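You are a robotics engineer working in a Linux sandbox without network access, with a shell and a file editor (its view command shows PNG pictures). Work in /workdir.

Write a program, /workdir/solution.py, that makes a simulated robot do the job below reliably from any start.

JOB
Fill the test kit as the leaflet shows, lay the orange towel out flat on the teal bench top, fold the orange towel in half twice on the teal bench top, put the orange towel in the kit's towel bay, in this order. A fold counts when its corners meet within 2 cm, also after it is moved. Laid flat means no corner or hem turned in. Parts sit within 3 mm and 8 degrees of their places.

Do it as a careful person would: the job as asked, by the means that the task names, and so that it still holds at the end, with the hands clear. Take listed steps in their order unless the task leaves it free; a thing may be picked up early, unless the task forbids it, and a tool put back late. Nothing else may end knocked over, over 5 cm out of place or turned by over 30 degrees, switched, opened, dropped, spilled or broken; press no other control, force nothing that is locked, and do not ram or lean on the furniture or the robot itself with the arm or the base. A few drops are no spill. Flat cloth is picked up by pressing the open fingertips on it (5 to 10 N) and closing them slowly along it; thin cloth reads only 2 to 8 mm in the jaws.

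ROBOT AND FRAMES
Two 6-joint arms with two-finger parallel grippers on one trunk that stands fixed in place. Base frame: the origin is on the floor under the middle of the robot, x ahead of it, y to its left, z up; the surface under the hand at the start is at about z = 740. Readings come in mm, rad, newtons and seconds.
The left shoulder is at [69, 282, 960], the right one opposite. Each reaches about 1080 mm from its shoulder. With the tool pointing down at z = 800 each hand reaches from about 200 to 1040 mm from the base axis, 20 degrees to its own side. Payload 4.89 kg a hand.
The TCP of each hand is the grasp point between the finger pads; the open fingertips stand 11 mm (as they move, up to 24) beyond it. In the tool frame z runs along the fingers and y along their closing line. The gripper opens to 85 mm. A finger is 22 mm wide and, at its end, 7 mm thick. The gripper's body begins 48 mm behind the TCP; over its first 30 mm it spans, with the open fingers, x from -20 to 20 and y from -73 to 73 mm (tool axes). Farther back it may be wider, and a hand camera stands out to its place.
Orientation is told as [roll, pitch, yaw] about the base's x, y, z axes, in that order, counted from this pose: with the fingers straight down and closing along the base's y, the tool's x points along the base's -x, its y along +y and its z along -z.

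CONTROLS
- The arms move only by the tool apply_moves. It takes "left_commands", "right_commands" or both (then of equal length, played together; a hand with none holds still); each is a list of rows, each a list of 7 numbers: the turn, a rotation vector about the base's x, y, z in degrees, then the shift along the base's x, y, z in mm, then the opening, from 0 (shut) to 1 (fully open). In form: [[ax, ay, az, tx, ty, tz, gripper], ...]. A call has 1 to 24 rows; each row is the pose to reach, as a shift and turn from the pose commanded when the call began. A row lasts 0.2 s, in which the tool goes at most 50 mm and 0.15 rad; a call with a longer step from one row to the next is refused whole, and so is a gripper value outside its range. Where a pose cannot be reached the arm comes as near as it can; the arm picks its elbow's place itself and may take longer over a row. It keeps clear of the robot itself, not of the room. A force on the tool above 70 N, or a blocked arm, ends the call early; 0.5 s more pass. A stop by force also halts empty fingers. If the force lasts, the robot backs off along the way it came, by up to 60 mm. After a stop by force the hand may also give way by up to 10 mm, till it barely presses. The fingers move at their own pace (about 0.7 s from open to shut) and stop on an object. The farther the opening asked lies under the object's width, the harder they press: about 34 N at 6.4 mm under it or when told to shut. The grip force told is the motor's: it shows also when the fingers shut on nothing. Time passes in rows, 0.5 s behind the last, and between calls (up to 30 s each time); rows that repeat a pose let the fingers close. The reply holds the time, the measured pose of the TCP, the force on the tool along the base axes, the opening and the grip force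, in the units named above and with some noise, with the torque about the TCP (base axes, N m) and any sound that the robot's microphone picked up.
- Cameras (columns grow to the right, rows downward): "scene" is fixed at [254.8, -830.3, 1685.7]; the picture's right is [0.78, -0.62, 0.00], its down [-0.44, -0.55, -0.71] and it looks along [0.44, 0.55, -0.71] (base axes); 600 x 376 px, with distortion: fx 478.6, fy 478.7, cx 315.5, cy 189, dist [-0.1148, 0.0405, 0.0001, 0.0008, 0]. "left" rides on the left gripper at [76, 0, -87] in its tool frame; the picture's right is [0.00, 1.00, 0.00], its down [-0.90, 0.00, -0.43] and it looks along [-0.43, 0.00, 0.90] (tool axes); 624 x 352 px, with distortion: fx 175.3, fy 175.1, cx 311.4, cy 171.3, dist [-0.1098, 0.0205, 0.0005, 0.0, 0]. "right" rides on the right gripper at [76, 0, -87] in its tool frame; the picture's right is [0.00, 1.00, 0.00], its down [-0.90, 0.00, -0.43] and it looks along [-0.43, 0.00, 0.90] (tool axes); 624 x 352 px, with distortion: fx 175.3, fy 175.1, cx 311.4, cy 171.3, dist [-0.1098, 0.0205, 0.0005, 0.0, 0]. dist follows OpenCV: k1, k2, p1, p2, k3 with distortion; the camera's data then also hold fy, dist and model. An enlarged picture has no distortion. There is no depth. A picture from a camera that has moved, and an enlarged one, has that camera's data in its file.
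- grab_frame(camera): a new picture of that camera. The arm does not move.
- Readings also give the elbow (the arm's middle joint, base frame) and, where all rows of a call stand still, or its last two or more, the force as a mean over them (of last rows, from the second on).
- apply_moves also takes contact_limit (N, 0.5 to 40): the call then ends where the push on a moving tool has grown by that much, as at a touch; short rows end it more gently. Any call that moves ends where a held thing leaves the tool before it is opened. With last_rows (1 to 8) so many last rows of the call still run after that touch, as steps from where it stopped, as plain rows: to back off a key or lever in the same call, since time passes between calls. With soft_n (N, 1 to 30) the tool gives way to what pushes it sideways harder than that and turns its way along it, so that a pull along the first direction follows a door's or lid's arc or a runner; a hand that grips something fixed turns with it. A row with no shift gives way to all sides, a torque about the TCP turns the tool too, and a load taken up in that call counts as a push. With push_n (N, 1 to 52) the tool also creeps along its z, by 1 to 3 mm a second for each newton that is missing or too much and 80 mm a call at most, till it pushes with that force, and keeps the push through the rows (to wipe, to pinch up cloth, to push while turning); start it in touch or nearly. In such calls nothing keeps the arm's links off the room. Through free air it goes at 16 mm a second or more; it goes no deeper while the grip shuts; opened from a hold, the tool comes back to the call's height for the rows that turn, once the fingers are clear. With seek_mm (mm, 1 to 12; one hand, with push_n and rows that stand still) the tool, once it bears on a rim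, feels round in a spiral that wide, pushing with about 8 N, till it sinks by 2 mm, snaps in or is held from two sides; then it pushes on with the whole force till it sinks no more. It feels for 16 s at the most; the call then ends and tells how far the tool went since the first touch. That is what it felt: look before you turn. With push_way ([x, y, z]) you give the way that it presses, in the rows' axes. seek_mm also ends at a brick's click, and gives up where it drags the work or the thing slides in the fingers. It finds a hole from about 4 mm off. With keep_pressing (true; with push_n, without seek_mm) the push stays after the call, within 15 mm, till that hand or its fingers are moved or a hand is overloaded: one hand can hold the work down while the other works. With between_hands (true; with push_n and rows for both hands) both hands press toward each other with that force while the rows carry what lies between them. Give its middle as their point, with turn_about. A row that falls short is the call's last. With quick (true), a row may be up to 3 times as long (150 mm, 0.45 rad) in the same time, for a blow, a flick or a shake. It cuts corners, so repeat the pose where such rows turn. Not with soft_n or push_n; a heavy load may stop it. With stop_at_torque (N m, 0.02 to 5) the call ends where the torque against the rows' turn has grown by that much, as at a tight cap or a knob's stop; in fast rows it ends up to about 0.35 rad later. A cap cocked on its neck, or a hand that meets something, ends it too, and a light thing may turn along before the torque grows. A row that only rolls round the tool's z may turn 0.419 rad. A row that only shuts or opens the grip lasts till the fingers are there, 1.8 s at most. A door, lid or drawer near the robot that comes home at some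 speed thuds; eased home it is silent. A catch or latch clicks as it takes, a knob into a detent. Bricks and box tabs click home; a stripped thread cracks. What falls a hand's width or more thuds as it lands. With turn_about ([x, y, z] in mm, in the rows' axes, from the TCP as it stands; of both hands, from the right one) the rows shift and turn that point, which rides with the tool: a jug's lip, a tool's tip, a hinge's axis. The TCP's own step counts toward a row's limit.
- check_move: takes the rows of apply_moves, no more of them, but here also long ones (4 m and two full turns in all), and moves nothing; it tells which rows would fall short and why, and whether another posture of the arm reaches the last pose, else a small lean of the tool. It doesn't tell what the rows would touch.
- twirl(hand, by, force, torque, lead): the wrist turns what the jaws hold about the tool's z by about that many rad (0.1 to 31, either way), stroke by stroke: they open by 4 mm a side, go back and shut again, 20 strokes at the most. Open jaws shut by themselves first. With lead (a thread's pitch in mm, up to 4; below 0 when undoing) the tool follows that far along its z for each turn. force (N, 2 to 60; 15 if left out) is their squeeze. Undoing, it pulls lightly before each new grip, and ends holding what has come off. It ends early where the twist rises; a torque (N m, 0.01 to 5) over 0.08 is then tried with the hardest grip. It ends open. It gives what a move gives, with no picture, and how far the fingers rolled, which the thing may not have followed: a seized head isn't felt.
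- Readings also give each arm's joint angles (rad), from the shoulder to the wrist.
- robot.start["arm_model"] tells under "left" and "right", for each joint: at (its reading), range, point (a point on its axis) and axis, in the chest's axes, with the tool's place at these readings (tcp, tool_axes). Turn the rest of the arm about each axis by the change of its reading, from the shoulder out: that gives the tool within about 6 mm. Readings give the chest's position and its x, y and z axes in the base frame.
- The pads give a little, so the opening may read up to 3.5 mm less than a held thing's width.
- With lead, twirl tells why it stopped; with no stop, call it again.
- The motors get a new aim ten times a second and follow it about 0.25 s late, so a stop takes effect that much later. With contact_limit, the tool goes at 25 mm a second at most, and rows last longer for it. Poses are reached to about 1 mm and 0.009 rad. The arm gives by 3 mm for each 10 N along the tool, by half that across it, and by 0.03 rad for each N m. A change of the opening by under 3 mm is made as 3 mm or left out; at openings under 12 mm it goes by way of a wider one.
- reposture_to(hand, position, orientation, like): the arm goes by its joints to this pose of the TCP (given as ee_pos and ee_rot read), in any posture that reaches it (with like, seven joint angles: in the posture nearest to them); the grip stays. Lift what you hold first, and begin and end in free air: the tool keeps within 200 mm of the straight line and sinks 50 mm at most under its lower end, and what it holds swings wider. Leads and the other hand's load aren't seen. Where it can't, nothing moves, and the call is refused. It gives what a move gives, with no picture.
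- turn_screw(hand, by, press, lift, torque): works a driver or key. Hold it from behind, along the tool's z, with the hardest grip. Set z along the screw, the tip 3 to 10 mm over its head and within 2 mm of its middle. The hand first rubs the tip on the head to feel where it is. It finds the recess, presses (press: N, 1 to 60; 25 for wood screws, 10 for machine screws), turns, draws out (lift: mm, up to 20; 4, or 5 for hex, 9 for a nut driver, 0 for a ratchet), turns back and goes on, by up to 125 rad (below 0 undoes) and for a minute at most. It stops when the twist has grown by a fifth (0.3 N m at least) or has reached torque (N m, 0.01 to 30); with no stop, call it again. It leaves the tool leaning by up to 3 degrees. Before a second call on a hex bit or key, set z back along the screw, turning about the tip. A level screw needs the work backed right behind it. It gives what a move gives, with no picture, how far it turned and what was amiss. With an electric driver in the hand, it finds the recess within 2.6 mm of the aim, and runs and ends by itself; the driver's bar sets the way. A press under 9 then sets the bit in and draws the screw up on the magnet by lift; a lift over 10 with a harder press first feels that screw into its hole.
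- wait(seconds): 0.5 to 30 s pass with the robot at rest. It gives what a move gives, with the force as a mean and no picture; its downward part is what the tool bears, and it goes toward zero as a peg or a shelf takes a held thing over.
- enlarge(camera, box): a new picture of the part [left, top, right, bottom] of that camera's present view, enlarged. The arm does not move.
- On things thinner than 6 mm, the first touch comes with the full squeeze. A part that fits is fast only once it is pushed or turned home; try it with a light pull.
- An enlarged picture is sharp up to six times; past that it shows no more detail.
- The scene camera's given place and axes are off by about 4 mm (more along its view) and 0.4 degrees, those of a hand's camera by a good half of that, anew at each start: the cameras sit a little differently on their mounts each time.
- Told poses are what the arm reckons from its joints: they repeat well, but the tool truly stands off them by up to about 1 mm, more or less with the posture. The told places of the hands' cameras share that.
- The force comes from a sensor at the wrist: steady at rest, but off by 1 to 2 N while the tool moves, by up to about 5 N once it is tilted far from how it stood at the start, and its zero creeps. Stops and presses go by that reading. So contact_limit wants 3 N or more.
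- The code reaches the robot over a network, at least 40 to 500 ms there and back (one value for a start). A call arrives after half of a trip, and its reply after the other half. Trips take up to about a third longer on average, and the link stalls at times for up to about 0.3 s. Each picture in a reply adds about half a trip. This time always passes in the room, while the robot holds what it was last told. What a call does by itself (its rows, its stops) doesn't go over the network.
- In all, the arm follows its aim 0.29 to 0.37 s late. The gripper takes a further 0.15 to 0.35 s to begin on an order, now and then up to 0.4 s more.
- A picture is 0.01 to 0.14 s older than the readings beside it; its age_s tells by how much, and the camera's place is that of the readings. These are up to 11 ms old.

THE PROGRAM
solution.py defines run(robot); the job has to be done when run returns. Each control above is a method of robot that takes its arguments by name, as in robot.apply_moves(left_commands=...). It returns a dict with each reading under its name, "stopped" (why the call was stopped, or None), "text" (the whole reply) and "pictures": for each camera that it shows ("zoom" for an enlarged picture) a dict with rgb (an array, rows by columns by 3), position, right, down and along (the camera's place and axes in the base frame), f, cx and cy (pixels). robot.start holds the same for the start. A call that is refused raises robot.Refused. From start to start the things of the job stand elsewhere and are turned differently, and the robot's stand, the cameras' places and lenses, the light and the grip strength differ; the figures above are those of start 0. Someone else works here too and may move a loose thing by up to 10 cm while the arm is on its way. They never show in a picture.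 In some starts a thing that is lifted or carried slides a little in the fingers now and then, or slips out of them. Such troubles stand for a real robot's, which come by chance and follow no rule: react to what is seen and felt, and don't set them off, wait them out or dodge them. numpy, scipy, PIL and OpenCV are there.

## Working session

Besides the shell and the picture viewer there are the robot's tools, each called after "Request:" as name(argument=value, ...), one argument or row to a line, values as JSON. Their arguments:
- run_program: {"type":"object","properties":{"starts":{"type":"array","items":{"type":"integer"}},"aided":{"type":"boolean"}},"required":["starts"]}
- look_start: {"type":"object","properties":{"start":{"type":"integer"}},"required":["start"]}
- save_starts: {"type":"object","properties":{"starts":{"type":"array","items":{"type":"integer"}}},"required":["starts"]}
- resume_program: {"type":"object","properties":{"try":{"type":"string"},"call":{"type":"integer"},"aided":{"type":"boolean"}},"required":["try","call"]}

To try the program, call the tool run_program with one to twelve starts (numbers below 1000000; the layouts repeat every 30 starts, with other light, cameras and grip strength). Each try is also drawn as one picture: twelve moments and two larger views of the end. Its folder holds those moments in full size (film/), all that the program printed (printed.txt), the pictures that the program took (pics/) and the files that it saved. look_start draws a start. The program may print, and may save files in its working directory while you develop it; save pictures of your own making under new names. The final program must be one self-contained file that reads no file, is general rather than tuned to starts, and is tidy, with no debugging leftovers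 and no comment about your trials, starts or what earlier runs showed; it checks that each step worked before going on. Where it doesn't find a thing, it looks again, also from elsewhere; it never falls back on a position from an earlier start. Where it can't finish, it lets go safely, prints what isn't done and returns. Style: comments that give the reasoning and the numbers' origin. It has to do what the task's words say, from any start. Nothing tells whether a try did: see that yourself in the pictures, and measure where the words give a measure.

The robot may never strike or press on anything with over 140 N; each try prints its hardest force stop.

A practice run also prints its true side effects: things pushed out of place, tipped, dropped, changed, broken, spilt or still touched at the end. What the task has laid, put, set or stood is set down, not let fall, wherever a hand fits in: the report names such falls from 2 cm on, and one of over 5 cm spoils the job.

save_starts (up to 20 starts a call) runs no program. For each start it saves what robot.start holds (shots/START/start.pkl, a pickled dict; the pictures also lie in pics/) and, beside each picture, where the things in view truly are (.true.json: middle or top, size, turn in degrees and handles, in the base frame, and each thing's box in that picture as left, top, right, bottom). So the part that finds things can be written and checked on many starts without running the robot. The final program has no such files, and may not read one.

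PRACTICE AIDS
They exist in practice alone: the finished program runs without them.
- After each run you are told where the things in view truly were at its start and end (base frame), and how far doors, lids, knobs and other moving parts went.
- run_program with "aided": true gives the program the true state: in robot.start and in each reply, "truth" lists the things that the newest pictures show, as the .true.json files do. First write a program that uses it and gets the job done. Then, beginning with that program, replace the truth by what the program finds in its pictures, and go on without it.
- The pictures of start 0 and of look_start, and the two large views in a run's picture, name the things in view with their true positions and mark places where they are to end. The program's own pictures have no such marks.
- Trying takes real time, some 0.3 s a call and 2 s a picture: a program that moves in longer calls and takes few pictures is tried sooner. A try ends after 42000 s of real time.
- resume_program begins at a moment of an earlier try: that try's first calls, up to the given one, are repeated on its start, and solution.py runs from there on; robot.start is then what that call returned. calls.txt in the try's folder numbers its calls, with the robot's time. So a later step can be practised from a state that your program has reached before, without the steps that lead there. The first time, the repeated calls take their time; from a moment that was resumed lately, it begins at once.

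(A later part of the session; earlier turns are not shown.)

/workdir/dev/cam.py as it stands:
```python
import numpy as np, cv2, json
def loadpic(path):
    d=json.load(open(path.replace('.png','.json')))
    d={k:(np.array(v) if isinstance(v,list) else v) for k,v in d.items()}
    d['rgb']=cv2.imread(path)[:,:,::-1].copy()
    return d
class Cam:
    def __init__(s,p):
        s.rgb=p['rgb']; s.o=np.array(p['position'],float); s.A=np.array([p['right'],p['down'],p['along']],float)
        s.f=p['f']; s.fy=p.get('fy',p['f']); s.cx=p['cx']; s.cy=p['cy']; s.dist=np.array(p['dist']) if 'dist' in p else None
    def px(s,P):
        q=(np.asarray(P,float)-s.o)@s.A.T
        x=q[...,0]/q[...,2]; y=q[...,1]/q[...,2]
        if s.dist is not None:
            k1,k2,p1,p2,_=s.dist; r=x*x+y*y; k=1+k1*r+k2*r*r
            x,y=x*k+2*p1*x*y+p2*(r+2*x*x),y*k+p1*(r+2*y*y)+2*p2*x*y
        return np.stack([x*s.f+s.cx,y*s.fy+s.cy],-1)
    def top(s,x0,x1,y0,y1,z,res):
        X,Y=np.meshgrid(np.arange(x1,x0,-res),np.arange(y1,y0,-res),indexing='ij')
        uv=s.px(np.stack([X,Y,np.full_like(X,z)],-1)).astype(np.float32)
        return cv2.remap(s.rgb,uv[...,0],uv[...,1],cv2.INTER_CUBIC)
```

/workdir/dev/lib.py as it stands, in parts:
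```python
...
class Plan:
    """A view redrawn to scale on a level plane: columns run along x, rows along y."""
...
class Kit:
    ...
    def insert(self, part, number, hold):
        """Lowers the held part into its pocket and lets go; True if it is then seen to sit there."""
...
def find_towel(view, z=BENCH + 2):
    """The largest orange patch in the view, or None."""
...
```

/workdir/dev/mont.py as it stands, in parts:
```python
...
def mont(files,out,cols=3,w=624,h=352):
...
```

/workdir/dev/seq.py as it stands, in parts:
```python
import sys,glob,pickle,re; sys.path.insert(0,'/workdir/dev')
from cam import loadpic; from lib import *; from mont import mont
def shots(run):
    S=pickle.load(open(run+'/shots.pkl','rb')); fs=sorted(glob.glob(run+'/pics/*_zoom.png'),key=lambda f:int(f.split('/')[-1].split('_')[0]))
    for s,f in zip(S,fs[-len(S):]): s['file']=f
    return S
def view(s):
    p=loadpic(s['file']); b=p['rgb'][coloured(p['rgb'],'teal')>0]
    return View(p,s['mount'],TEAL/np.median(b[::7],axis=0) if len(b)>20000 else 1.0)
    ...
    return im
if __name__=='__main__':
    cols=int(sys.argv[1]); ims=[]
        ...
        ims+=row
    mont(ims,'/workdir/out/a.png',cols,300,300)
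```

Request:
run_program(
  starts=[200,201,202,203,204,205,206,207,208,209,210,211],
  aided=false,
)

```text
start 200: the program ran to its end; ended at 491 s after 243 calls; force stops 0; side effects: none; picture: runs/033_start200/film.png
truly, at the start (base frame, mm): blue test gauge middle [741.0, -88.0, 755.0], turned 89.0 degrees; green test gauge middle [602.0, 37.0, 755.0], turned 68.0 degrees; red test gauge middle [580.0, -116.0, 755.0], turned 87.0 degrees; small test adapter middle [441.0, -38.0, 756.0], turned 174.0 degrees; test coupling middle [469.0, 149.0, 758.0], turned -14.0 degrees; medium test adapter middle [511.0, -113.0, 756.0], turned 41.0 degrees; test coupling middle [534.0, 79.0, 758.0], turned 1.0 degrees; large test adapter middle [566.0, 122.0, 756.0], turned -80.0 degrees; test coupling middle [474.0, 108.0, 758.0], turned -133.0 degrees; orange towel middle [542.0, 295.0, 753.0], its own corners [[602.0, 315.0, 741.0], [641.0, 255.0, 772.0], [460.0, 253.0, 741.0], [425.0, 397.0, 741.0]], 41% lying open; teal bench top top [700.0, 30.0, 740.0], turned -90.0 degrees; kit's towel bay top [622.0, -295.0, 744.0], turned -90.0 degrees; test kit case middle [558.0, -295.0, 754.0], turned -90.0 degrees; test kit leaflet middle [913.0, -40.0, 873.0], turned -92.0 degrees
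truly, at the end (base frame, mm): blue test gauge middle [488.0, -229.0, 767.0], turned -93.0 degrees; green test gauge middle [488.0, -297.0, 767.0], turned -89.0 degrees; red test gauge middle [487.0, -365.0, 767.0], turned -88.0 degrees; small test adapter middle [422.0, -246.0, 768.0], turned -150.0 degrees; test coupling middle [422.0, -214.0, 770.0], turned -11.0 degrees; medium test adapter middle [423.0, -312.0, 768.0], turned 35.0 degrees; test coupling middle [422.0, -345.0, 770.0], turned 46.0 degrees; large test adapter middle [422.0, -379.0, 768.0], turned -90.0 degrees; test coupling middle [423.0, -280.0, 770.0], turned -133.0 degrees; orange towel middle [618.0, -298.0, 748.0], its own corners [[550.0, -224.0, 750.0], [551.0, -228.0, 745.0], [548.0, -230.0, 752.0], [548.0, -229.0, 751.0]], 27% lying open; teal bench top top [700.0, 30.0, 740.0], turned -90.0 degrees; kit's towel bay top [622.0, -298.0, 744.0], turned -90.0 degrees; test kit case middle [558.0, -298.0, 754.0], turned -90.0 degrees
The towel lies folded in its bay.
The kit is full.

start 201: the program ran to its end; ended at 406 s after 217 calls; force stops 0; side effects: none; picture: runs/033_start201/film.png
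truly, at the start (base frame, mm): blue test gauge middle [493.0, 3.0, 755.0], turned -103.0 degrees; green test gauge middle [611.0, -31.0, 755.0], turned -89.0 degrees; red test gauge middle [784.0, 41.0, 755.0], turned -125.0 degrees; small test adapter middle [655.0, 164.0, 756.0], turned -105.0 degrees; test coupling middle [723.0, -28.0, 758.0], turned 9.0 degrees; medium test adapter middle [708.0, -136.0, 756.0], turned 102.0 degrees; test coupling middle [688.0, -79.0, 758.0], turned -13.0 degrees; large test adapter middle [644.0, 68.0, 756.0], turned -64.0 degrees; test coupling middle [505.0, 129.0, 758.0], turned 52.0 degrees; orange towel middle [593.0, 290.0, 755.0], its own corners [[645.0, 312.0, 741.0], [699.0, 249.0, 743.0], [484.0, 272.0, 741.0], [598.0, 368.0, 747.0]], 31% lying open; teal bench top top [750.0, 30.0, 740.0], turned -90.0 degrees; kit's towel bay top [672.0, -295.0, 744.0], turned -90.0 degrees; test kit case middle [608.0, -295.0, 754.0], turned -90.0 degrees; test kit leaflet middle [958.0, -79.0, 873.0], turned -84.0 degrees
truly, at the end (base frame, mm): blue test gauge middle [538.0, -228.0, 767.0], turned -83.0 degrees; green test gauge middle [538.0, -295.0, 767.0], turned -91.0 degrees; red test gauge middle [537.0, -364.0, 767.0], turned -91.0 degrees; small test adapter middle [473.0, -243.0, 768.0], turned -89.0 degrees; test coupling middle [473.0, -277.0, 770.0], turned 11.0 degrees; medium test adapter middle [473.0, -310.0, 768.0], turned 92.0 degrees; test coupling middle [473.0, -343.0, 770.0], turned 18.0 degrees; large test adapter middle [473.0, -378.0, 768.0], turned -90.0 degrees; test coupling middle [473.0, -212.0, 770.0], turned 52.0 degrees; orange towel middle [671.0, -290.0, 748.0], its own corners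 [[608.0, -220.0, 745.0], [601.0, -228.0, 752.0], [604.0, -219.0, 749.0], [604.0, -217.0, 747.0]], 27% lying open; teal bench top top [750.0, 30.0, 740.0], turned -90.0 degrees; kit's towel bay top [672.0, -295.0, 744.0], turned -90.0 degrees; test kit case middle [608.0, -295.0, 754.0], turned -90.0 degrees; test kit leaflet middle [958.0, -79.0, 873.0], turned -84.0 degrees
The towel lies folded in its bay.
The kit is full.

start 202: the program ran to its end; ended at 477 s after 241 calls; force stops 0; side effects: none; picture: runs/033_start202/film.png
truly, at the start (base frame, mm): blue test gauge middle [451.0, 51.0, 755.0], turned 83.0 degrees; green test gauge middle [622.0, 42.0, 755.0], turned -82.0 degrees; red test gauge middle [417.0, -82.0, 755.0], turned -111.0 degrees; small test adapter middle [546.0, -117.0, 756.0], turned -30.0 degrees; test coupling middle [609.0, -23.0, 758.0], turned -7.0 degrees; medium test adapter middle [506.0, 113.0, 756.0], turned -177.0 degrees; test coupling middle [698.0, 7.0, 758.0], turned 89.0 degrees; large test adapter middle [581.0, 139.0, 756.0], turned -146.0 degrees; test coupling middle [484.0, -125.0, 758.0], turned -73.0 degrees; orange towel middle [554.0, 281.0, 754.0], its own corners [[602.0, 308.0, 741.0], [664.0, 272.0, 752.0], [468.0, 220.0, 741.0], [534.0, 356.0, 750.0]], 34% lying open; teal bench top top [700.0, 30.0, 740.0], turned -90.0 degrees; kit's towel bay top [622.0, -295.0, 744.0], turned -90.0 degrees; test kit case middle [558.0, -295.0, 754.0], turned -90.0 degrees; test kit leaflet middle [925.0, -143.0, 873.0], turned -87.0 degrees
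truly, at the end (base frame, mm): blue test gauge middle [488.0, -231.0, 767.0], turned -87.0 degrees; green test gauge middle [488.0, -299.0, 767.0], turned -92.0 degrees; red test gauge middle [486.0, -368.0, 767.0], turned -92.0 degrees; small test adapter middle [423.0, -247.0, 768.0], turned -31.0 degrees; test coupling middle [422.0, -281.0, 770.0], turned -7.0 degrees; medium test adapter middle [422.0, -314.0, 768.0], turned -147.0 degrees; test coupling middle [423.0, -215.0, 770.0], turned 89.0 degrees; large test adapter middle [423.0, -380.0, 768.0], turned -149.0 degrees; test coupling middle [422.0, -346.0, 770.0], turned -73.0 degrees; orange towel middle [617.0, -299.0, 748.0], its own corners [[556.0, -226.0, 745.0], [548.0, -238.0, 760.0], [549.0, -223.0, 750.0], [552.0, -226.0, 748.0]], 26% lying open; teal bench top top [700.0, 30.0, 740.0], turned -90.0 degrees; kit's towel bay top [622.0, -300.0, 744.0], turned -90.0 degrees; test kit case middle [558.0, -299.0, 754.0], turned -90.0 degrees; test kit leaflet middle [925.0, -143.0, 873.0], turned -87.0 degrees
The towel lies folded in its bay.
The kit is full.

start 203: the program ran to its end; ended at 467 s after 234 calls; force stops 0; side effects: none; picture: runs/033_start203/film.png
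truly, at the start (base frame, mm): blue test gauge middle [717.0, 43.0, 755.0], turned 93.0 degrees; green test gauge middle [794.0, -233.0, 755.0], turned -23.0 degrees; red test gauge middle [745.0, -139.0, 755.0], turned 50.0 degrees; small test adapter middle [594.0, 27.0, 756.0], turned 160.0 degrees; test coupling middle [633.0, -158.0, 758.0], turned 30.0 degrees; medium test adapter middle [661.0, -104.0, 756.0], turned 41.0 degrees; test coupling middle [586.0, -27.0, 758.0], turned 2.0 degrees; large test adapter middle [457.0, -136.0, 756.0], turned -91.0 degrees; test coupling middle [615.0, -210.0, 758.0], turned -174.0 degrees; orange towel middle [630.0, 195.0, 755.0], its own corners [[684.0, 212.0, 741.0], [739.0, 153.0, 742.0], [552.0, 203.0, 741.0], [617.0, 268.0, 757.0]], 33% lying open; teal bench top top [750.0, -70.0, 740.0], turned -90.0 degrees; kit's towel bay top [672.0, -395.0, 744.0], turned -90.0 degrees; test kit case middle [608.0, -395.0, 754.0], turned -90.0 degrees; test kit leaflet middle [961.0, -172.0, 873.0], turned -88.0 degrees
truly, at the end (base frame, mm): blue test gauge middle [538.0, -327.0, 767.0], turned -89.0 degrees; green test gauge middle [538.0, -395.0, 767.0], turned -87.0 degrees; red test gauge middle [538.0, -463.0, 767.0], turned -88.0 degrees; small test adapter middle [472.0, -343.0, 768.0], turned 152.0 degrees; test coupling middle [473.0, -377.0, 770.0], turned 29.0 degrees; medium test adapter middle [473.0, -410.0, 768.0], turned 31.0 degrees; test coupling middle [473.0, -311.0, 770.0], turned 4.0 degrees; large test adapter middle [473.0, -477.0, 768.0], turned -89.0 degrees; test coupling middle [473.0, -443.0, 770.0], turned -176.0 degrees; orange towel middle [668.0, -395.0, 748.0], its own corners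 [[597.0, -326.0, 747.0], [601.0, -329.0, 745.0], [603.0, -329.0, 751.0], [600.0, -323.0, 748.0]], 27% lying open; teal bench top top [750.0, -70.0, 740.0], turned -90.0 degrees; kit's towel bay top [672.0, -395.0, 744.0], turned -90.0 degrees; test kit case middle [608.0, -395.0, 754.0], turned -90.0 degrees; test kit leaflet middle [961.0, -172.0, 873.0], turned -88.0 degrees
The towel lies folded in its bay.
The kit is full.

start 204: the program ran to its end; ended at 503 s after 383 calls; force stops 0; side effects: none; picture: runs/033_start204/film.png
truly, at the start (base frame, mm): blue test gauge middle [478.0, -119.0, 755.0], turned 145.0 degrees; green test gauge middle [703.0, -165.0, 755.0], turned -103.0 degrees; red test gauge middle [634.0, 53.0, 755.0], turned 87.0 degrees; small test adapter middle [571.0, -114.0, 756.0], turned -166.0 degrees; test coupling middle [529.0, 2.0, 758.0], turned 83.0 degrees; medium test adapter middle [360.0, -94.0, 756.0], turned 47.0 degrees; test coupling middle [555.0, -160.0, 758.0], turned 51.0 degrees; large test adapter middle [335.0, -246.0, 756.0], turned 175.0 degrees; test coupling middle [381.0, -142.0, 758.0], turned 54.0 degrees; orange towel middle [508.0, 194.0, 756.0], its own corners [[560.0, 216.0, 741.0], [606.0, 147.0, 752.0], [403.0, 174.0, 741.0], [533.0, 277.0, 758.0]], 32% lying open; teal bench top top [650.0, -70.0, 740.0], turned -90.0 degrees; kit's towel bay top [572.0, -395.0, 744.0], turned -90.0 degrees; test kit case middle [508.0, -395.0, 754.0], turned -90.0 degrees; test kit leaflet middle [877.0, -199.0, 873.0], turned -91.0 degrees
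truly, at the end (base frame, mm): blue test gauge middle [437.0, -326.0, 767.0], turned -91.0 degrees; green test gauge middle [438.0, -395.0, 767.0], turned -90.0 degrees; red test gauge middle [437.0, -462.0, 767.0], turned -88.0 degrees; small test adapter middle [372.0, -343.0, 768.0], turned -149.0 degrees; test coupling middle [372.0, -310.0, 770.0], turned 83.0 degrees; medium test adapter middle [373.0, -409.0, 768.0], turned 31.0 degrees; test coupling middle [372.0, -377.0, 770.0], turned 53.0 degrees; large test adapter middle [373.0, -477.0, 768.0], turned 151.0 degrees; test coupling middle [372.0, -443.0, 770.0], turned 80.0 degrees; orange towel middle [495.0, 222.0, 747.0], its own corners [[576.0, 249.0, 743.0], [567.0, 109.0, 742.0], [358.0, 255.0, 748.0], [483.0, 116.0, 741.0]], 41% lying open; teal bench top top [650.0, -70.0, 740.0], turned -90.0 degrees; kit's towel bay top [572.0, -395.0, 744.0], turned -90.0 degrees
Not done: the towel is not stowed. What stopped the work: the towel does not lie flat.
The kit is full.

start 205: the program ran to its end; ended at 612 s after 288 calls; force stops 0; side effects: none; picture: runs/033_start205/film.png
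truly, at the start (base frame, mm): blue test gauge middle [516.0, -34.0, 755.0], turned -99.0 degrees; green test gauge middle [421.0, 14.0, 755.0], turned 86.0 degrees; red test gauge middle [625.0, -67.0, 755.0], turned -142.0 degrees; small test adapter middle [692.0, -116.0, 756.0], turned 11.0 degrees; test coupling middle [432.0, -48.0, 758.0], turned 21.0 degrees; medium test adapter middle [554.0, -136.0, 756.0], turned 21.0 degrees; test coupling middle [724.0, -60.0, 758.0], turned 123.0 degrees; large test adapter middle [669.0, 67.0, 756.0], turned 102.0 degrees; test coupling middle [722.0, -198.0, 758.0], turned 52.0 degrees; orange towel middle [523.0, 238.0, 757.0], its own corners [[567.0, 284.0, 741.0], [630.0, 237.0, 770.0], [461.0, 193.0, 741.0], [480.0, 314.0, 744.0]], 30% lying open; teal bench top top [650.0, -20.0, 740.0], turned -90.0 degrees; kit's towel bay top [572.0, -345.0, 744.0], turned -90.0 degrees; test kit case middle [508.0, -345.0, 754.0], turned -90.0 degrees; test kit leaflet middle [865.0, -103.0, 873.0], turned -92.0 degrees
truly, at the end (base frame, mm): blue test gauge middle [438.0, -276.0, 767.0], turned -92.0 degrees; green test gauge middle [438.0, -345.0, 767.0], turned -89.0 degrees; red test gauge middle [438.0, -413.0, 767.0], turned -93.0 degrees; small test adapter middle [372.0, -292.0, 768.0], turned 31.0 degrees; test coupling middle [372.0, -393.0, 770.0], turned 22.0 degrees; medium test adapter middle [373.0, -360.0, 768.0], turned 29.0 degrees; test coupling middle [373.0, -261.0, 770.0], turned 122.0 degrees; large test adapter middle [372.0, -427.0, 768.0], turned 91.0 degrees; test coupling middle [373.0, -326.0, 770.0], turned 50.0 degrees; orange towel middle [571.0, -340.0, 748.0], its own corners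 [[502.0, -267.0, 747.0], [539.0, -308.0, 766.0], [505.0, -272.0, 745.0], [500.0, -269.0, 746.0]], 27% lying open; teal bench top top [650.0, -20.0, 740.0], turned -90.0 degrees; kit's towel bay top [572.0, -345.0, 744.0], turned -90.0 degrees; test kit case middle [508.0, -345.0, 754.0], turned -90.0 degrees; test kit leaflet middle [865.0, -103.0, 873.0], turned -92.0 degrees
The towel lies folded in its bay.
The kit is full.

start 206: the program ran to its end; ended at 479 s after 229 calls; force stops 0; side effects: none; picture: runs/033_start206/film.png
truly, at the start (base frame, mm): blue test gauge middle [490.0, -236.0, 755.0], turned 102.0 degrees; green test gauge middle [629.0, -215.0, 755.0], turned 165.0 degrees; red test gauge middle [695.0, -2.0, 755.0], turned 150.0 degrees; small test adapter middle [752.0, -232.0, 756.0], turned -140.0 degrees; test coupling middle [650.0, -109.0, 758.0], turned -48.0 degrees; medium test adapter middle [480.0, -32.0, 756.0], turned 52.0 degrees; test coupling middle [579.0, -124.0, 758.0], turned 132.0 degrees; large test adapter middle [602.0, -49.0, 756.0], turned 11.0 degrees; test coupling middle [679.0, -67.0, 758.0], turned -78.0 degrees; orange towel middle [586.0, 174.0, 756.0], its own corners [[629.0, 191.0, 741.0], [690.0, 174.0, 745.0], [513.0, 147.0, 741.0], [521.0, 223.0, 741.0]], 26% lying open; teal bench top top [750.0, -70.0, 740.0], turned -90.0 degrees; kit's towel bay top [672.0, -395.0, 744.0], turned -90.0 degrees; test kit case middle [608.0, -395.0, 754.0], turned -90.0 degrees
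truly, at the end (base frame, mm): blue test gauge middle [537.0, -328.0, 767.0], turned -88.0 degrees; green test gauge middle [537.0, -395.0, 767.0], turned -93.0 degrees; red test gauge middle [537.0, -464.0, 767.0], turned -93.0 degrees; small test adapter middle [472.0, -342.0, 768.0], turned -149.0 degrees; test coupling middle [472.0, -377.0, 770.0], turned -48.0 degrees; medium test adapter middle [472.0, -410.0, 768.0], turned 32.0 degrees; test coupling middle [472.0, -443.0, 770.0], turned 132.0 degrees; large test adapter middle [472.0, -477.0, 768.0], turned 30.0 degrees; test coupling middle [472.0, -311.0, 770.0], turned -79.0 degrees; orange towel middle [670.0, -395.0, 747.0], its own corners [[599.0, -322.0, 747.0], [601.0, -325.0, 745.0], [603.0, -329.0, 756.0], [601.0, -326.0, 748.0]], 27% lying open; teal bench top top [750.0, -70.0, 740.0], turned -90.0 degrees; kit's towel bay top [672.0, -395.0, 744.0], turned -90.0 degrees; test kit case middle [608.0, -395.0, 754.0], turned -90.0 degrees
The towel lies folded in its bay.
The kit is full.

start 207: the program ran to its end; ended at 442 s after 235 calls; force stops 0; side effects: none; picture: runs/033_start207/film.png
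truly, at the start (base frame, mm): blue test gauge middle [399.0, -154.0, 755.0], turned 54.0 degrees; green test gauge middle [717.0, -213.0, 755.0], turned 107.0 degrees; red test gauge middle [638.0, -19.0, 755.0], turned -123.0 degrees; small test adapter middle [640.0, -180.0, 756.0], turned 105.0 degrees; test coupling middle [517.0, -293.0, 758.0], turned 174.0 degrees; medium test adapter middle [681.0, -104.0, 756.0], turned 47.0 degrees; test coupling middle [620.0, -243.0, 758.0], turned -84.0 degrees; large test adapter middle [403.0, -290.0, 756.0], turned 113.0 degrees; test coupling middle [623.0, -91.0, 758.0], turned -40.0 degrees; orange towel middle [552.0, 182.0, 756.0], its own corners [[610.0, 203.0, 741.0], [663.0, 137.0, 754.0], [455.0, 149.0, 741.0], [442.0, 278.0, 741.0]], 37% lying open; teal bench top top [700.0, -120.0, 740.0], turned -90.0 degrees; kit's towel bay top [622.0, -445.0, 744.0], turned -90.0 degrees; test kit case middle [558.0, -445.0, 754.0], turned -90.0 degrees; test kit leaflet middle [889.0, -196.0, 873.0], turned -92.0 degrees
truly, at the end (base frame, mm): blue test gauge middle [487.0, -378.0, 767.0], turned -88.0 degrees; green test gauge middle [487.0, -446.0, 767.0], turned -90.0 degrees; red test gauge middle [487.0, -513.0, 767.0], turned -94.0 degrees; small test adapter middle [421.0, -393.0, 768.0], turned 91.0 degrees; test coupling middle [422.0, -493.0, 770.0], turned 174.0 degrees; medium test adapter middle [422.0, -460.0, 768.0], turned 31.0 degrees; test coupling middle [423.0, -427.0, 770.0], turned -84.0 degrees; large test adapter middle [422.0, -527.0, 768.0], turned 149.0 degrees; test coupling middle [422.0, -361.0, 770.0], turned -40.0 degrees; orange towel middle [619.0, -445.0, 749.0], its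 own corners [[548.0, -373.0, 747.0], [550.0, -379.0, 745.0], [568.0, -375.0, 750.0], [552.0, -374.0, 749.0]], 27% lying open; teal bench top top [700.0, -120.0, 740.0], turned -90.0 degrees; kit's towel bay top [622.0, -445.0, 744.0], turned -90.0 degrees; test kit case middle [558.0, -445.0, 754.0], turned -90.0 degrees; test kit leaflet middle [889.0, -196.0, 873.0], turned -92.0 degrees
The towel lies folded in its bay.
The kit is full.

start 208: the program ran to its end; ended at 541 s after 246 calls; force stops 0; side effects: none; picture: runs/033_start208/film.png
truly, at the start (base frame, mm): blue test gauge middle [605.0, -159.0, 755.0], turned -133.0 degrees; green test gauge middle [671.0, -67.0, 755.0], turned 21.0 degrees; red test gauge middle [712.0, -158.0, 755.0], turned -133.0 degrees; small test adapter middle [566.0, 59.0, 756.0], turned 4.0 degrees; test coupling middle [461.0, -201.0, 758.0], turned -87.0 degrees; medium test adapter middle [495.0, -55.0, 756.0], turned -85.0 degrees; test coupling middle [521.0, -127.0, 758.0], turned -164.0 degrees; large test adapter middle [706.0, 30.0, 756.0], turned -46.0 degrees; test coupling middle [784.0, -58.0, 758.0], turned -15.0 degrees; orange towel middle [622.0, 195.0, 756.0], its own corners [[670.0, 216.0, 741.0], [726.0, 158.0, 745.0], [540.0, 177.0, 741.0], [605.0, 279.0, 762.0]], 31% lying open; teal bench top top [750.0, -20.0, 740.0], turned -90.0 degrees; kit's towel bay top [672.0, -345.0, 744.0], turned -90.0 degrees; test kit case middle [608.0, -345.0, 754.0], turned -90.0 degrees
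truly, at the end (base frame, mm): blue test gauge middle [537.0, -277.0, 767.0], turned -91.0 degrees; green test gauge middle [537.0, -346.0, 767.0], turned -89.0 degrees; red test gauge middle [537.0, -413.0, 767.0], turned -92.0 degrees; small test adapter middle [472.0, -293.0, 768.0], turned 30.0 degrees; test coupling middle [473.0, -392.0, 770.0], turned -68.0 degrees; medium test adapter middle [472.0, -360.0, 768.0], turned -89.0 degrees; test coupling middle [472.0, -327.0, 770.0], turned -162.0 degrees; large test adapter middle [472.0, -426.0, 768.0], turned -29.0 degrees; test coupling middle [472.0, -260.0, 770.0], turned -15.0 degrees; orange towel middle [666.0, -342.0, 748.0], its own corners [[603.0, -272.0, 745.0], [599.0, -279.0, 752.0], [601.0, -270.0, 748.0], [598.0, -269.0, 747.0]], 27% lying open; teal bench top top [750.0, -20.0, 740.0], turned -90.0 degrees; kit's towel bay top [672.0, -345.0, 744.0], turned -90.0 degrees; test kit case middle [608.0, -345.0, 754.0], turned -90.0 degrees; test kit leaflet middle [957.0, -168.0, 873.0], turned -83.0 degrees
The towel lies folded in its bay.
The kit is full.

start 209: the program ran to its end; ended at 607 s after 318 calls; force stops 0; side effects: none; picture: runs/033_start209/film.png
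truly, at the start (base frame, mm): blue test gauge middle [550.0, -109.0, 755.0], turned 51.0 degrees; green test gauge middle [702.0, -125.0, 755.0], turned -65.0 degrees; red test gauge middle [769.0, -219.0, 755.0], turned -39.0 degrees; small test adapter middle [518.0, -220.0, 756.0], turned -58.0 degrees; test coupling middle [663.0, -54.0, 758.0], turned -168.0 degrees; medium test adapter middle [818.0, -74.0, 756.0], turned -172.0 degrees; test coupling middle [721.0, 31.0, 758.0], turned 161.0 degrees; large test adapter middle [548.0, -26.0, 756.0], turned 90.0 degrees; test coupling middle [765.0, 33.0, 758.0], turned 128.0 degrees; orange towel middle [560.0, 190.0, 753.0], its own corners [[615.0, 186.0, 741.0], [666.0, 141.0, 741.0], [476.0, 190.0, 741.0], [459.0, 269.0, 771.0]], 36% lying open; teal bench top top [750.0, -70.0, 740.0], turned -90.0 degrees; kit's towel bay top [672.0, -395.0, 744.0], turned -90.0 degrees; test kit case middle [608.0, -395.0, 754.0], turned -90.0 degrees
truly, at the end (base frame, mm): blue test gauge middle [536.0, -328.0, 767.0], turned -86.0 degrees; green test gauge middle [536.0, -396.0, 767.0], turned -88.0 degrees; red test gauge middle [536.0, -464.0, 767.0], turned -89.0 degrees; small test adapter middle [471.0, -344.0, 768.0], turned -30.0 degrees; test coupling middle [472.0, -444.0, 770.0], turned -116.0 degrees; medium test adapter middle [471.0, -411.0, 768.0], turned -151.0 degrees; test coupling middle [472.0, -377.0, 770.0], turned -109.0 degrees; large test adapter middle [471.0, -478.0, 768.0], turned 90.0 degrees; test coupling middle [472.0, -313.0, 770.0], turned 128.0 degrees; orange towel middle [665.0, -395.0, 748.0], its own corners [[599.0, -330.0, 745.0], [594.0, -331.0, 753.0], [594.0,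 -326.0, 748.0], [595.0, -327.0, 747.0]], 27% lying open; teal bench top top [750.0, -70.0, 740.0], turned -90.0 degrees; kit's towel bay top [672.0, -395.0, 744.0], turned -90.0 degrees; test kit case middle [608.0, -395.0, 754.0], turned -90.0 degrees
The towel lies folded in its bay.
The kit is full.

start 210: the program ran to its end; ended at 602 s after 278 calls; force stops 0; side effects: none; picture: runs/033_start210/film.png
truly, at the start (base frame, mm): blue test gauge middle [508.0, 45.0, 755.0], turned -125.0 degrees; green test gauge middle [410.0, -153.0, 755.0], turned -144.0 degrees; red test gauge middle [662.0, -26.0, 755.0], turned -79.0 degrees; small test adapter middle [653.0, 71.0, 756.0], turned -102.0 degrees; test coupling middle [500.0, -47.0, 758.0], turned 111.0 degrees; medium test adapter middle [533.0, -139.0, 756.0], turned -115.0 degrees; test coupling middle [682.0, -178.0, 758.0], turned -141.0 degrees; large test adapter middle [685.0, -119.0, 756.0], turned 107.0 degrees; test coupling middle [589.0, -114.0, 758.0], turned 39.0 degrees; orange towel middle [543.0, 254.0, 754.0], its own corners [[600.0, 275.0, 741.0], [654.0, 211.0, 745.0], [460.0, 249.0, 741.0], [454.0, 353.0, 741.0]], 34% lying open; teal bench top top [700.0, -20.0, 740.0], turned -90.0 degrees; kit's towel bay top [622.0, -345.0, 744.0], turned -90.0 degrees; test kit case middle [558.0, -345.0, 754.0], turned -90.0 degrees; test kit leaflet middle [898.0, -186.0, 873.0], turned -90.0 degrees
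truly, at the end (base frame, mm): blue test gauge middle [487.0, -278.0, 767.0], turned -93.0 degrees; green test gauge middle [487.0, -345.0, 767.0], turned -92.0 degrees; red test gauge middle [488.0, -414.0, 767.0], turned -93.0 degrees; small test adapter middle [422.0, -294.0, 768.0], turned -90.0 degrees; test coupling middle [423.0, -261.0, 770.0], turned 109.0 degrees; medium test adapter middle [422.0, -360.0, 768.0], turned -149.0 degrees; test coupling middle [422.0, -326.0, 770.0], turned -139.0 degrees; large test adapter middle [422.0, -427.0, 768.0], turned 89.0 degrees; test coupling middle [423.0, -393.0, 770.0], turned 82.0 degrees; orange towel middle [619.0, -341.0, 748.0], its own corners [[554.0, -271.0, 745.0], [550.0, -269.0, 749.0], [553.0, -269.0, 750.0], [551.0, -276.0, 756.0]], 27% lying open; teal bench top top [700.0, -20.0, 740.0], turned -90.0 degrees; kit's towel bay top [622.0, -345.0, 744.0], turned -90.0 degrees; test kit case middle [558.0, -345.0, 754.0], turned -90.0 degrees; test kit leaflet middle [898.0, -186.0, 873.0], turned -90.0 degrees
The towel lies folded in its bay.
The kit is full.

start 211: the program ran to its end; ended at 689 s after 322 calls; force stops 0; side effects: none; picture: runs/033_start211/film.png
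truly, at the start (base frame, mm): blue test gauge middle [652.0, 85.0, 755.0], turned 90.0 degrees; green test gauge middle [481.0, -119.0, 755.0], turned 121.0 degrees; red test gauge middle [544.0, -24.0, 755.0], turned -175.0 degrees; small test adapter middle [346.0, 92.0, 756.0], turned -11.0 degrees; test coupling middle [366.0, -61.0, 758.0], turned 129.0 degrees; medium test adapter middle [457.0, 152.0, 756.0], turned -38.0 degrees; test coupling middle [673.0, -120.0, 758.0], turned 51.0 degrees; large test adapter middle [436.0, -20.0, 756.0], turned -87.0 degrees; test coupling middle [429.0, 61.0, 758.0], turned 89.0 degrees; orange towel middle [522.0, 233.0, 755.0], its own corners [[570.0, 243.0, 741.0], [613.0, 189.0, 746.0], [436.0, 220.0, 741.0], [513.0, 322.0, 744.0]], 30% lying open; teal bench top top [650.0, 30.0, 740.0], turned -90.0 degrees; kit's towel bay top [572.0, -295.0, 744.0], turned -90.0 degrees; test kit case middle [508.0, -295.0, 754.0], turned -90.0 degrees; test kit leaflet middle [830.0, -135.0, 873.0], turned -88.0 degrees
truly, at the end (base frame, mm): blue test gauge middle [444.0, -238.0, 767.0], turned -94.0 degrees; green test gauge middle [440.0, -306.0, 767.0], turned -93.0 degrees; red test gauge middle [436.0, -373.0, 767.0], turned -96.0 degrees; small test adapter middle [378.0, -249.0, 768.0], turned -33.0 degrees; test coupling middle [372.0, -349.0, 770.0], turned 126.0 degrees; medium test adapter middle [373.0, -316.0, 768.0], turned -34.0 degrees; test coupling middle [376.0, -284.0, 770.0], turned 46.0 degrees; large test adapter middle [370.0, -383.0, 768.0], turned -92.0 degrees; test coupling middle [380.0, -218.0, 770.0], turned 86.0 degrees; orange towel middle [572.0, -313.0, 748.0], its own corners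 [[510.0, -240.0, 745.0], [507.0, -238.0, 752.0], [508.0, -236.0, 753.0], [533.0, -279.0, 765.0]], 27% lying open; teal bench top top [650.0, 30.0, 740.0], turned -90.0 degrees; kit's towel bay top [575.0, -313.0, 744.0], turned -93.0 degrees; test kit case middle [511.0, -310.0, 754.0], turned -93.0 degrees; test kit leaflet middle [830.0, -135.0, 873.0], turned -88.0 degrees
The towel lies folded in its bay.
The kit is full.
```

```bash
cd /workdir; ls runs/033_start205; ls runs/033_start205/pics | tail -12; cat > dev/pu.py <<'E'
"""unaided runs: COLS run:-1,-2 (zoom pictures by index), cropped round the towel"""
import sys; sys.path.insert(0,'/workdir/dev')
from seq import *
def zooms(run): return sorted(glob.glob(run+'/pics/*_zoom.png'),key=lambda f:int(f.split('/')[-1].split('_')[0]))
if __name__=='__main__':
    ims=[]; half=int(sys.argv[2])
    for a in sys.argv[3:]:
        run,ps=a.split(':'); F=zooms('runs/'+run)
        for p in ps.split(','):
            v=view(dict(file=F[int(p)],mount=np.zeros(6))); sh=find_towel(v,748)
            c=(sh.outline.min(0)+sh.outline.max(0))/2 if sh else v.place[:2]
            im=np.ascontiguousarray(Plan(v,c-half,c+half,748,2*half/280).rgb[::-1,:,::-1][:280,:280])
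            cv2.putText(im,run.split('start')[-1]+' '+p,(4,16),0,0.5,(0,255,255),1); ims.append(im)
    mont(ims,'/workdir/out/a.png',int(sys.argv[1]),280,280)
E
python3 dev/pu.py 5 125 033_start205:-6,-5,-4,-3,-2 033_start211:-6,-5,-4,-3,-2 033_start202:-6,-5,-4,-3,-2 033_start207:-6,-5,-4,-3,-2
```

```text
calls.txt
film
film.png
pics
printed.txt
solution.py
303_zoom.json
303_zoom.png
308_zoom.json
308_zoom.png
310_zoom.json
310_zoom.png
319_zoom.json
319_zoom.png
333_zoom.json
333_zoom.png
335_zoom.json
335_zoom.png
```

View /workdir/out/a.png

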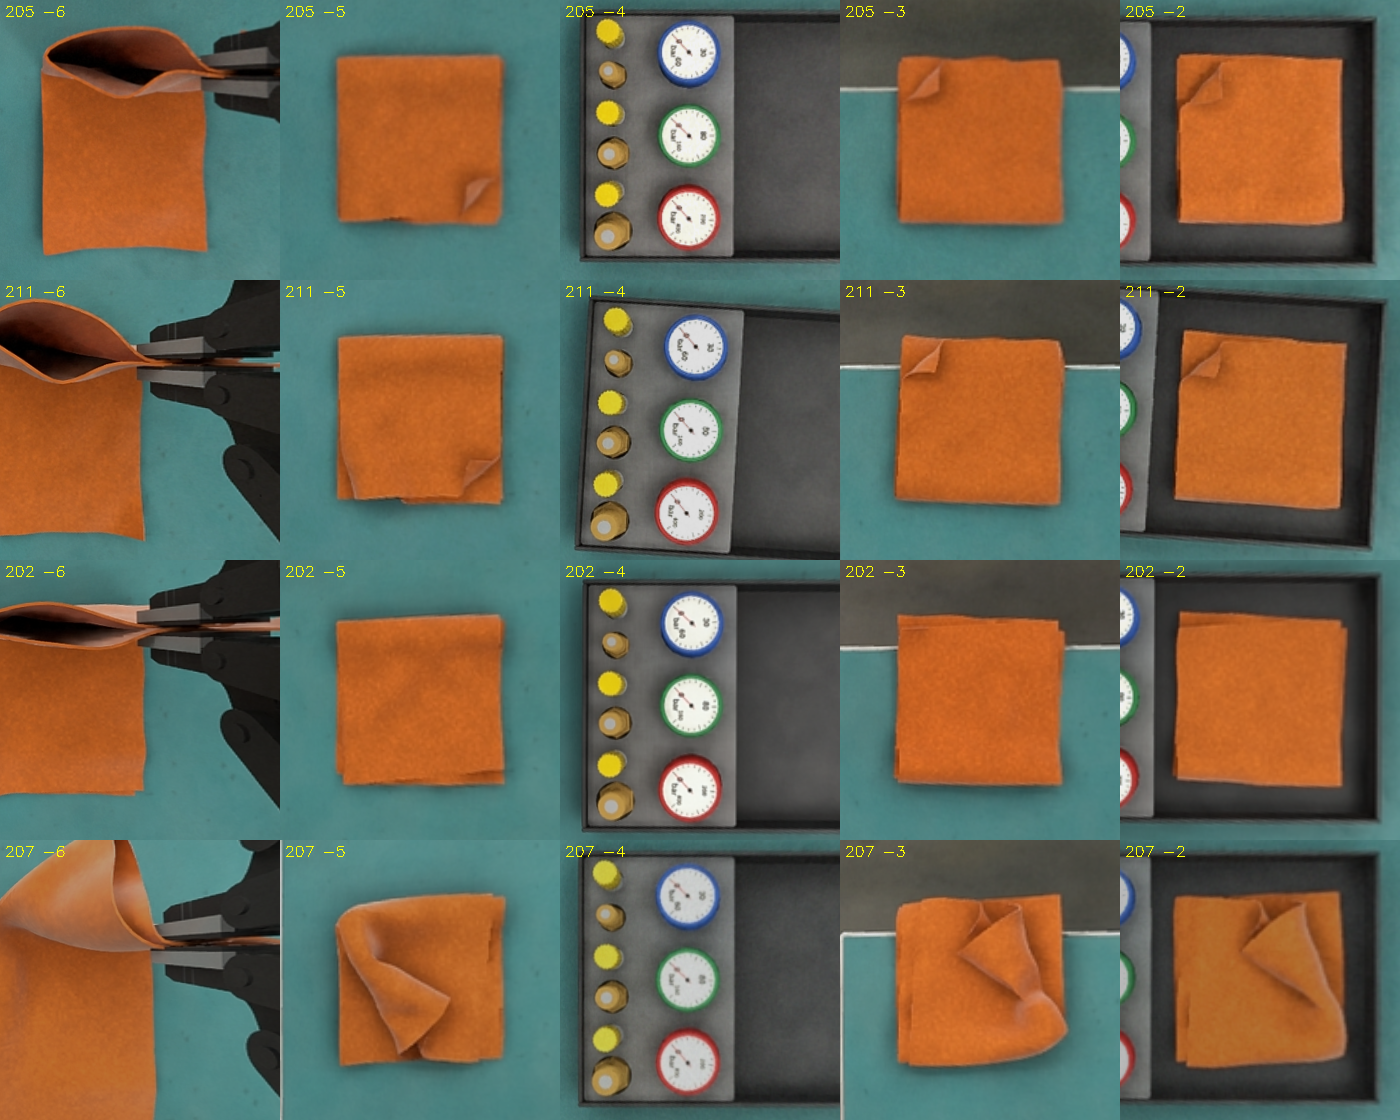

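```bash
cd /workdir; python3 - <<'E'
import sys; sys.path.insert(0,'dev')
from pu import *
F=zooms('runs/033_start204'); print(len(F)); print([f.split('/')[-1][:3] for f in F])
E
sed -n '150,200p' runs/033_start204/calls.txt | awk '{printf "%s:%s:%s ", $1,$2,substr($4,1,1)}'; python3 dev/pu.py 5 260 033_start204:-22,-21,-20,-19,-18,-17,-16,-10,-2,-1
```

```text
141
['003', '007', '010', '012', '015', '022', '029', '032', '038', '045', '047', '054', '060', '062', '069', '075', '077', '084', '090', '092', '098', '104', '106', '112', '118', '120', '126', '132', '134', '140', '146', '148', '150', '153', '155', '157', '160', '174', '178', '196', '198', '200', '202', '204', '206', '209', '212', '214', '216', '218', '220', '223', '225', '227', '230', '232', '234', '237', '239', '241', '243', '245', '248', '251', '253', '255', '257', '259', '261', '264', '267', '269', '271', '273', '275', '278', '280', '282', '284', '287', '289', '292', '294', '296', '298', '300', '302', '305', '308', '310', '312', '314', '316', '319', '321', '323', '325', '327', '329', '333', '335', '337', '339', '341', '343', '346', '348', '350', '352', '355', '357', '360', '362', '364', '366', '368', '370', '373', '375', '377', '380', '382', '384', '387', '389', '391', '393', '395', '397', '400', '402', '404', '407', '409', '411', '414', '416', '418', '420', '422', '424']
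150:266.8:a 151:268.6:a 152:269.7:a 153:270.7:a 154:272.4:a 155:274.2:a 156:275.2:a 157:276.3:a 158:277.9:a 159:279.9:a 160:281.0:a 161:282.0:a 162:282.3:e 163:284.4:a 164:284.6:e 165:286.2:a 166:286.4:e 167:287.9:a 168:288.2:e 169:289.7:a 170:289.9:e 171:291.4:a 172:291.7:e 173:293.3:a 174:294.9:a 175:295.1:e 176:297.3:a 177:297.5:e 178:299.1:a 179:299.3:e 180:300.8:a 181:301.1:e 182:302.5:a 183:302.8:e 184:304.2:a 185:304.5:e 186:306.1:a 187:307.7:a 188:308.0:e 189:310.1:a 190:310.4:e 191:311.9:a 192:312.1:e 193:313.6:a 194:313.8:e 195:315.4:a 196:315.6:e 197:317.1:a 198:317.4:e 199:319.0:a 200:320.7:a 
```

View /workdir/out/a.png

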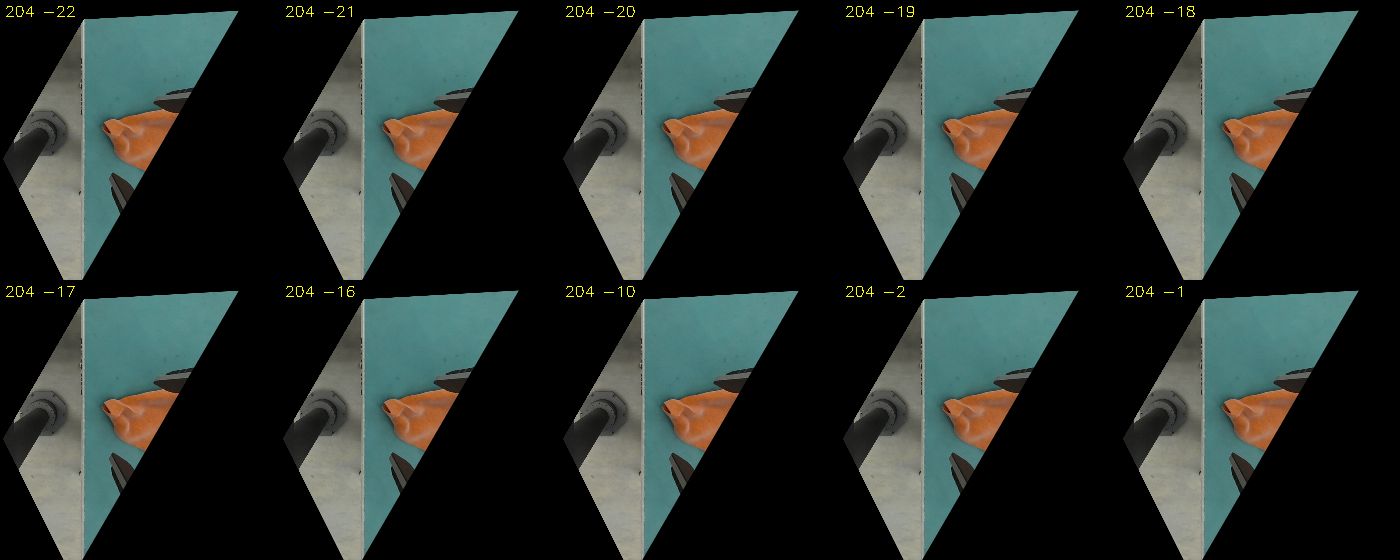

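```bash
cd /workdir; python3 - <<'E'
import sys; sys.path.insert(0,'dev')
from pu import *
F=zooms('runs/033_start204')
for f in F[35:44]+F[-1:]:
    p=loadpic(f); print(f[-12:],np.round(p['position']),np.round(p['right'],2),np.round(p['along'],2))
E
ls runs/033_start204/film; sed -n '128,165p' runs/033_start204/calls.txt | awk '{printf "%s:%s:%s ", $1,$2,substr($4,1,1)}'; python3 dev/pu.py 4 260 033_start204:36,37,38,39; cp out/a.png out/b.png
```

```text
157_zoom.png [348. 480. 987.] [-1.    0.01  0.  ] [-0.    0.43 -0.9 ]
160_zoom.png [ 426.  171. 1166.] [-0.01  1.   -0.  ] [ 0.43  0.   -0.9 ]
174_zoom.png [ 425.  166. 1167.] [-0.  1.  0.] [ 0.43  0.   -0.9 ]
178_zoom.png [ 430.  214. 1167.] [-0.01  1.   -0.  ] [ 0.43  0.   -0.9 ]
196_zoom.png [278. 293. 871.] [0.5  0.86 0.  ] [ 0.42 -0.25 -0.87]
198_zoom.png [278. 293. 895.] [0.5  0.86 0.  ] [ 0.42 -0.25 -0.87]
200_zoom.png [278. 293. 896.] [0.5  0.86 0.  ] [ 0.42 -0.25 -0.87]
202_zoom.png [278. 293. 908.] [0.5  0.86 0.  ] [ 0.42 -0.24 -0.87]
204_zoom.png [278. 293. 908.] [0.5  0.86 0.  ] [ 0.42 -0.25 -0.87]
424_zoom.png [278. 293. 908.] [0.5  0.86 0.  ] [ 0.42 -0.25 -0.87]
00_0s.png
01_25s.png
02_50s.png
03_73s.png
04_95s.png
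05_122s.png
06_165s.png
07_210s.png
08_267s.png
09_330s.png
10_410s.png
11_503s.png
128:204.4:a 129:204.7:e 130:209.5:a 131:209.8:e 132:213.8:a 133:215.0:a 134:225.4:a 135:227.2:a 136:230.3:a 137:233.9:a 138:239.4:a 139:241.0:a 140:243.3:a 141:245.0:a 142:248.0:a 143:248.2:e 144:252.8:a 145:256.3:a 146:256.5:e 147:261.9:a 148:262.9:a 149:265.0:a 150:266.8:a 151:268.6:a 152:269.7:a 153:270.7:a 154:272.4:a 155:274.2:a 156:275.2:a 157:276.3:a 158:277.9:a 159:279.9:a 160:281.0:a 161:282.0:a 162:282.3:e 163:284.4:a 164:284.6:e 165:286.2:a 
```

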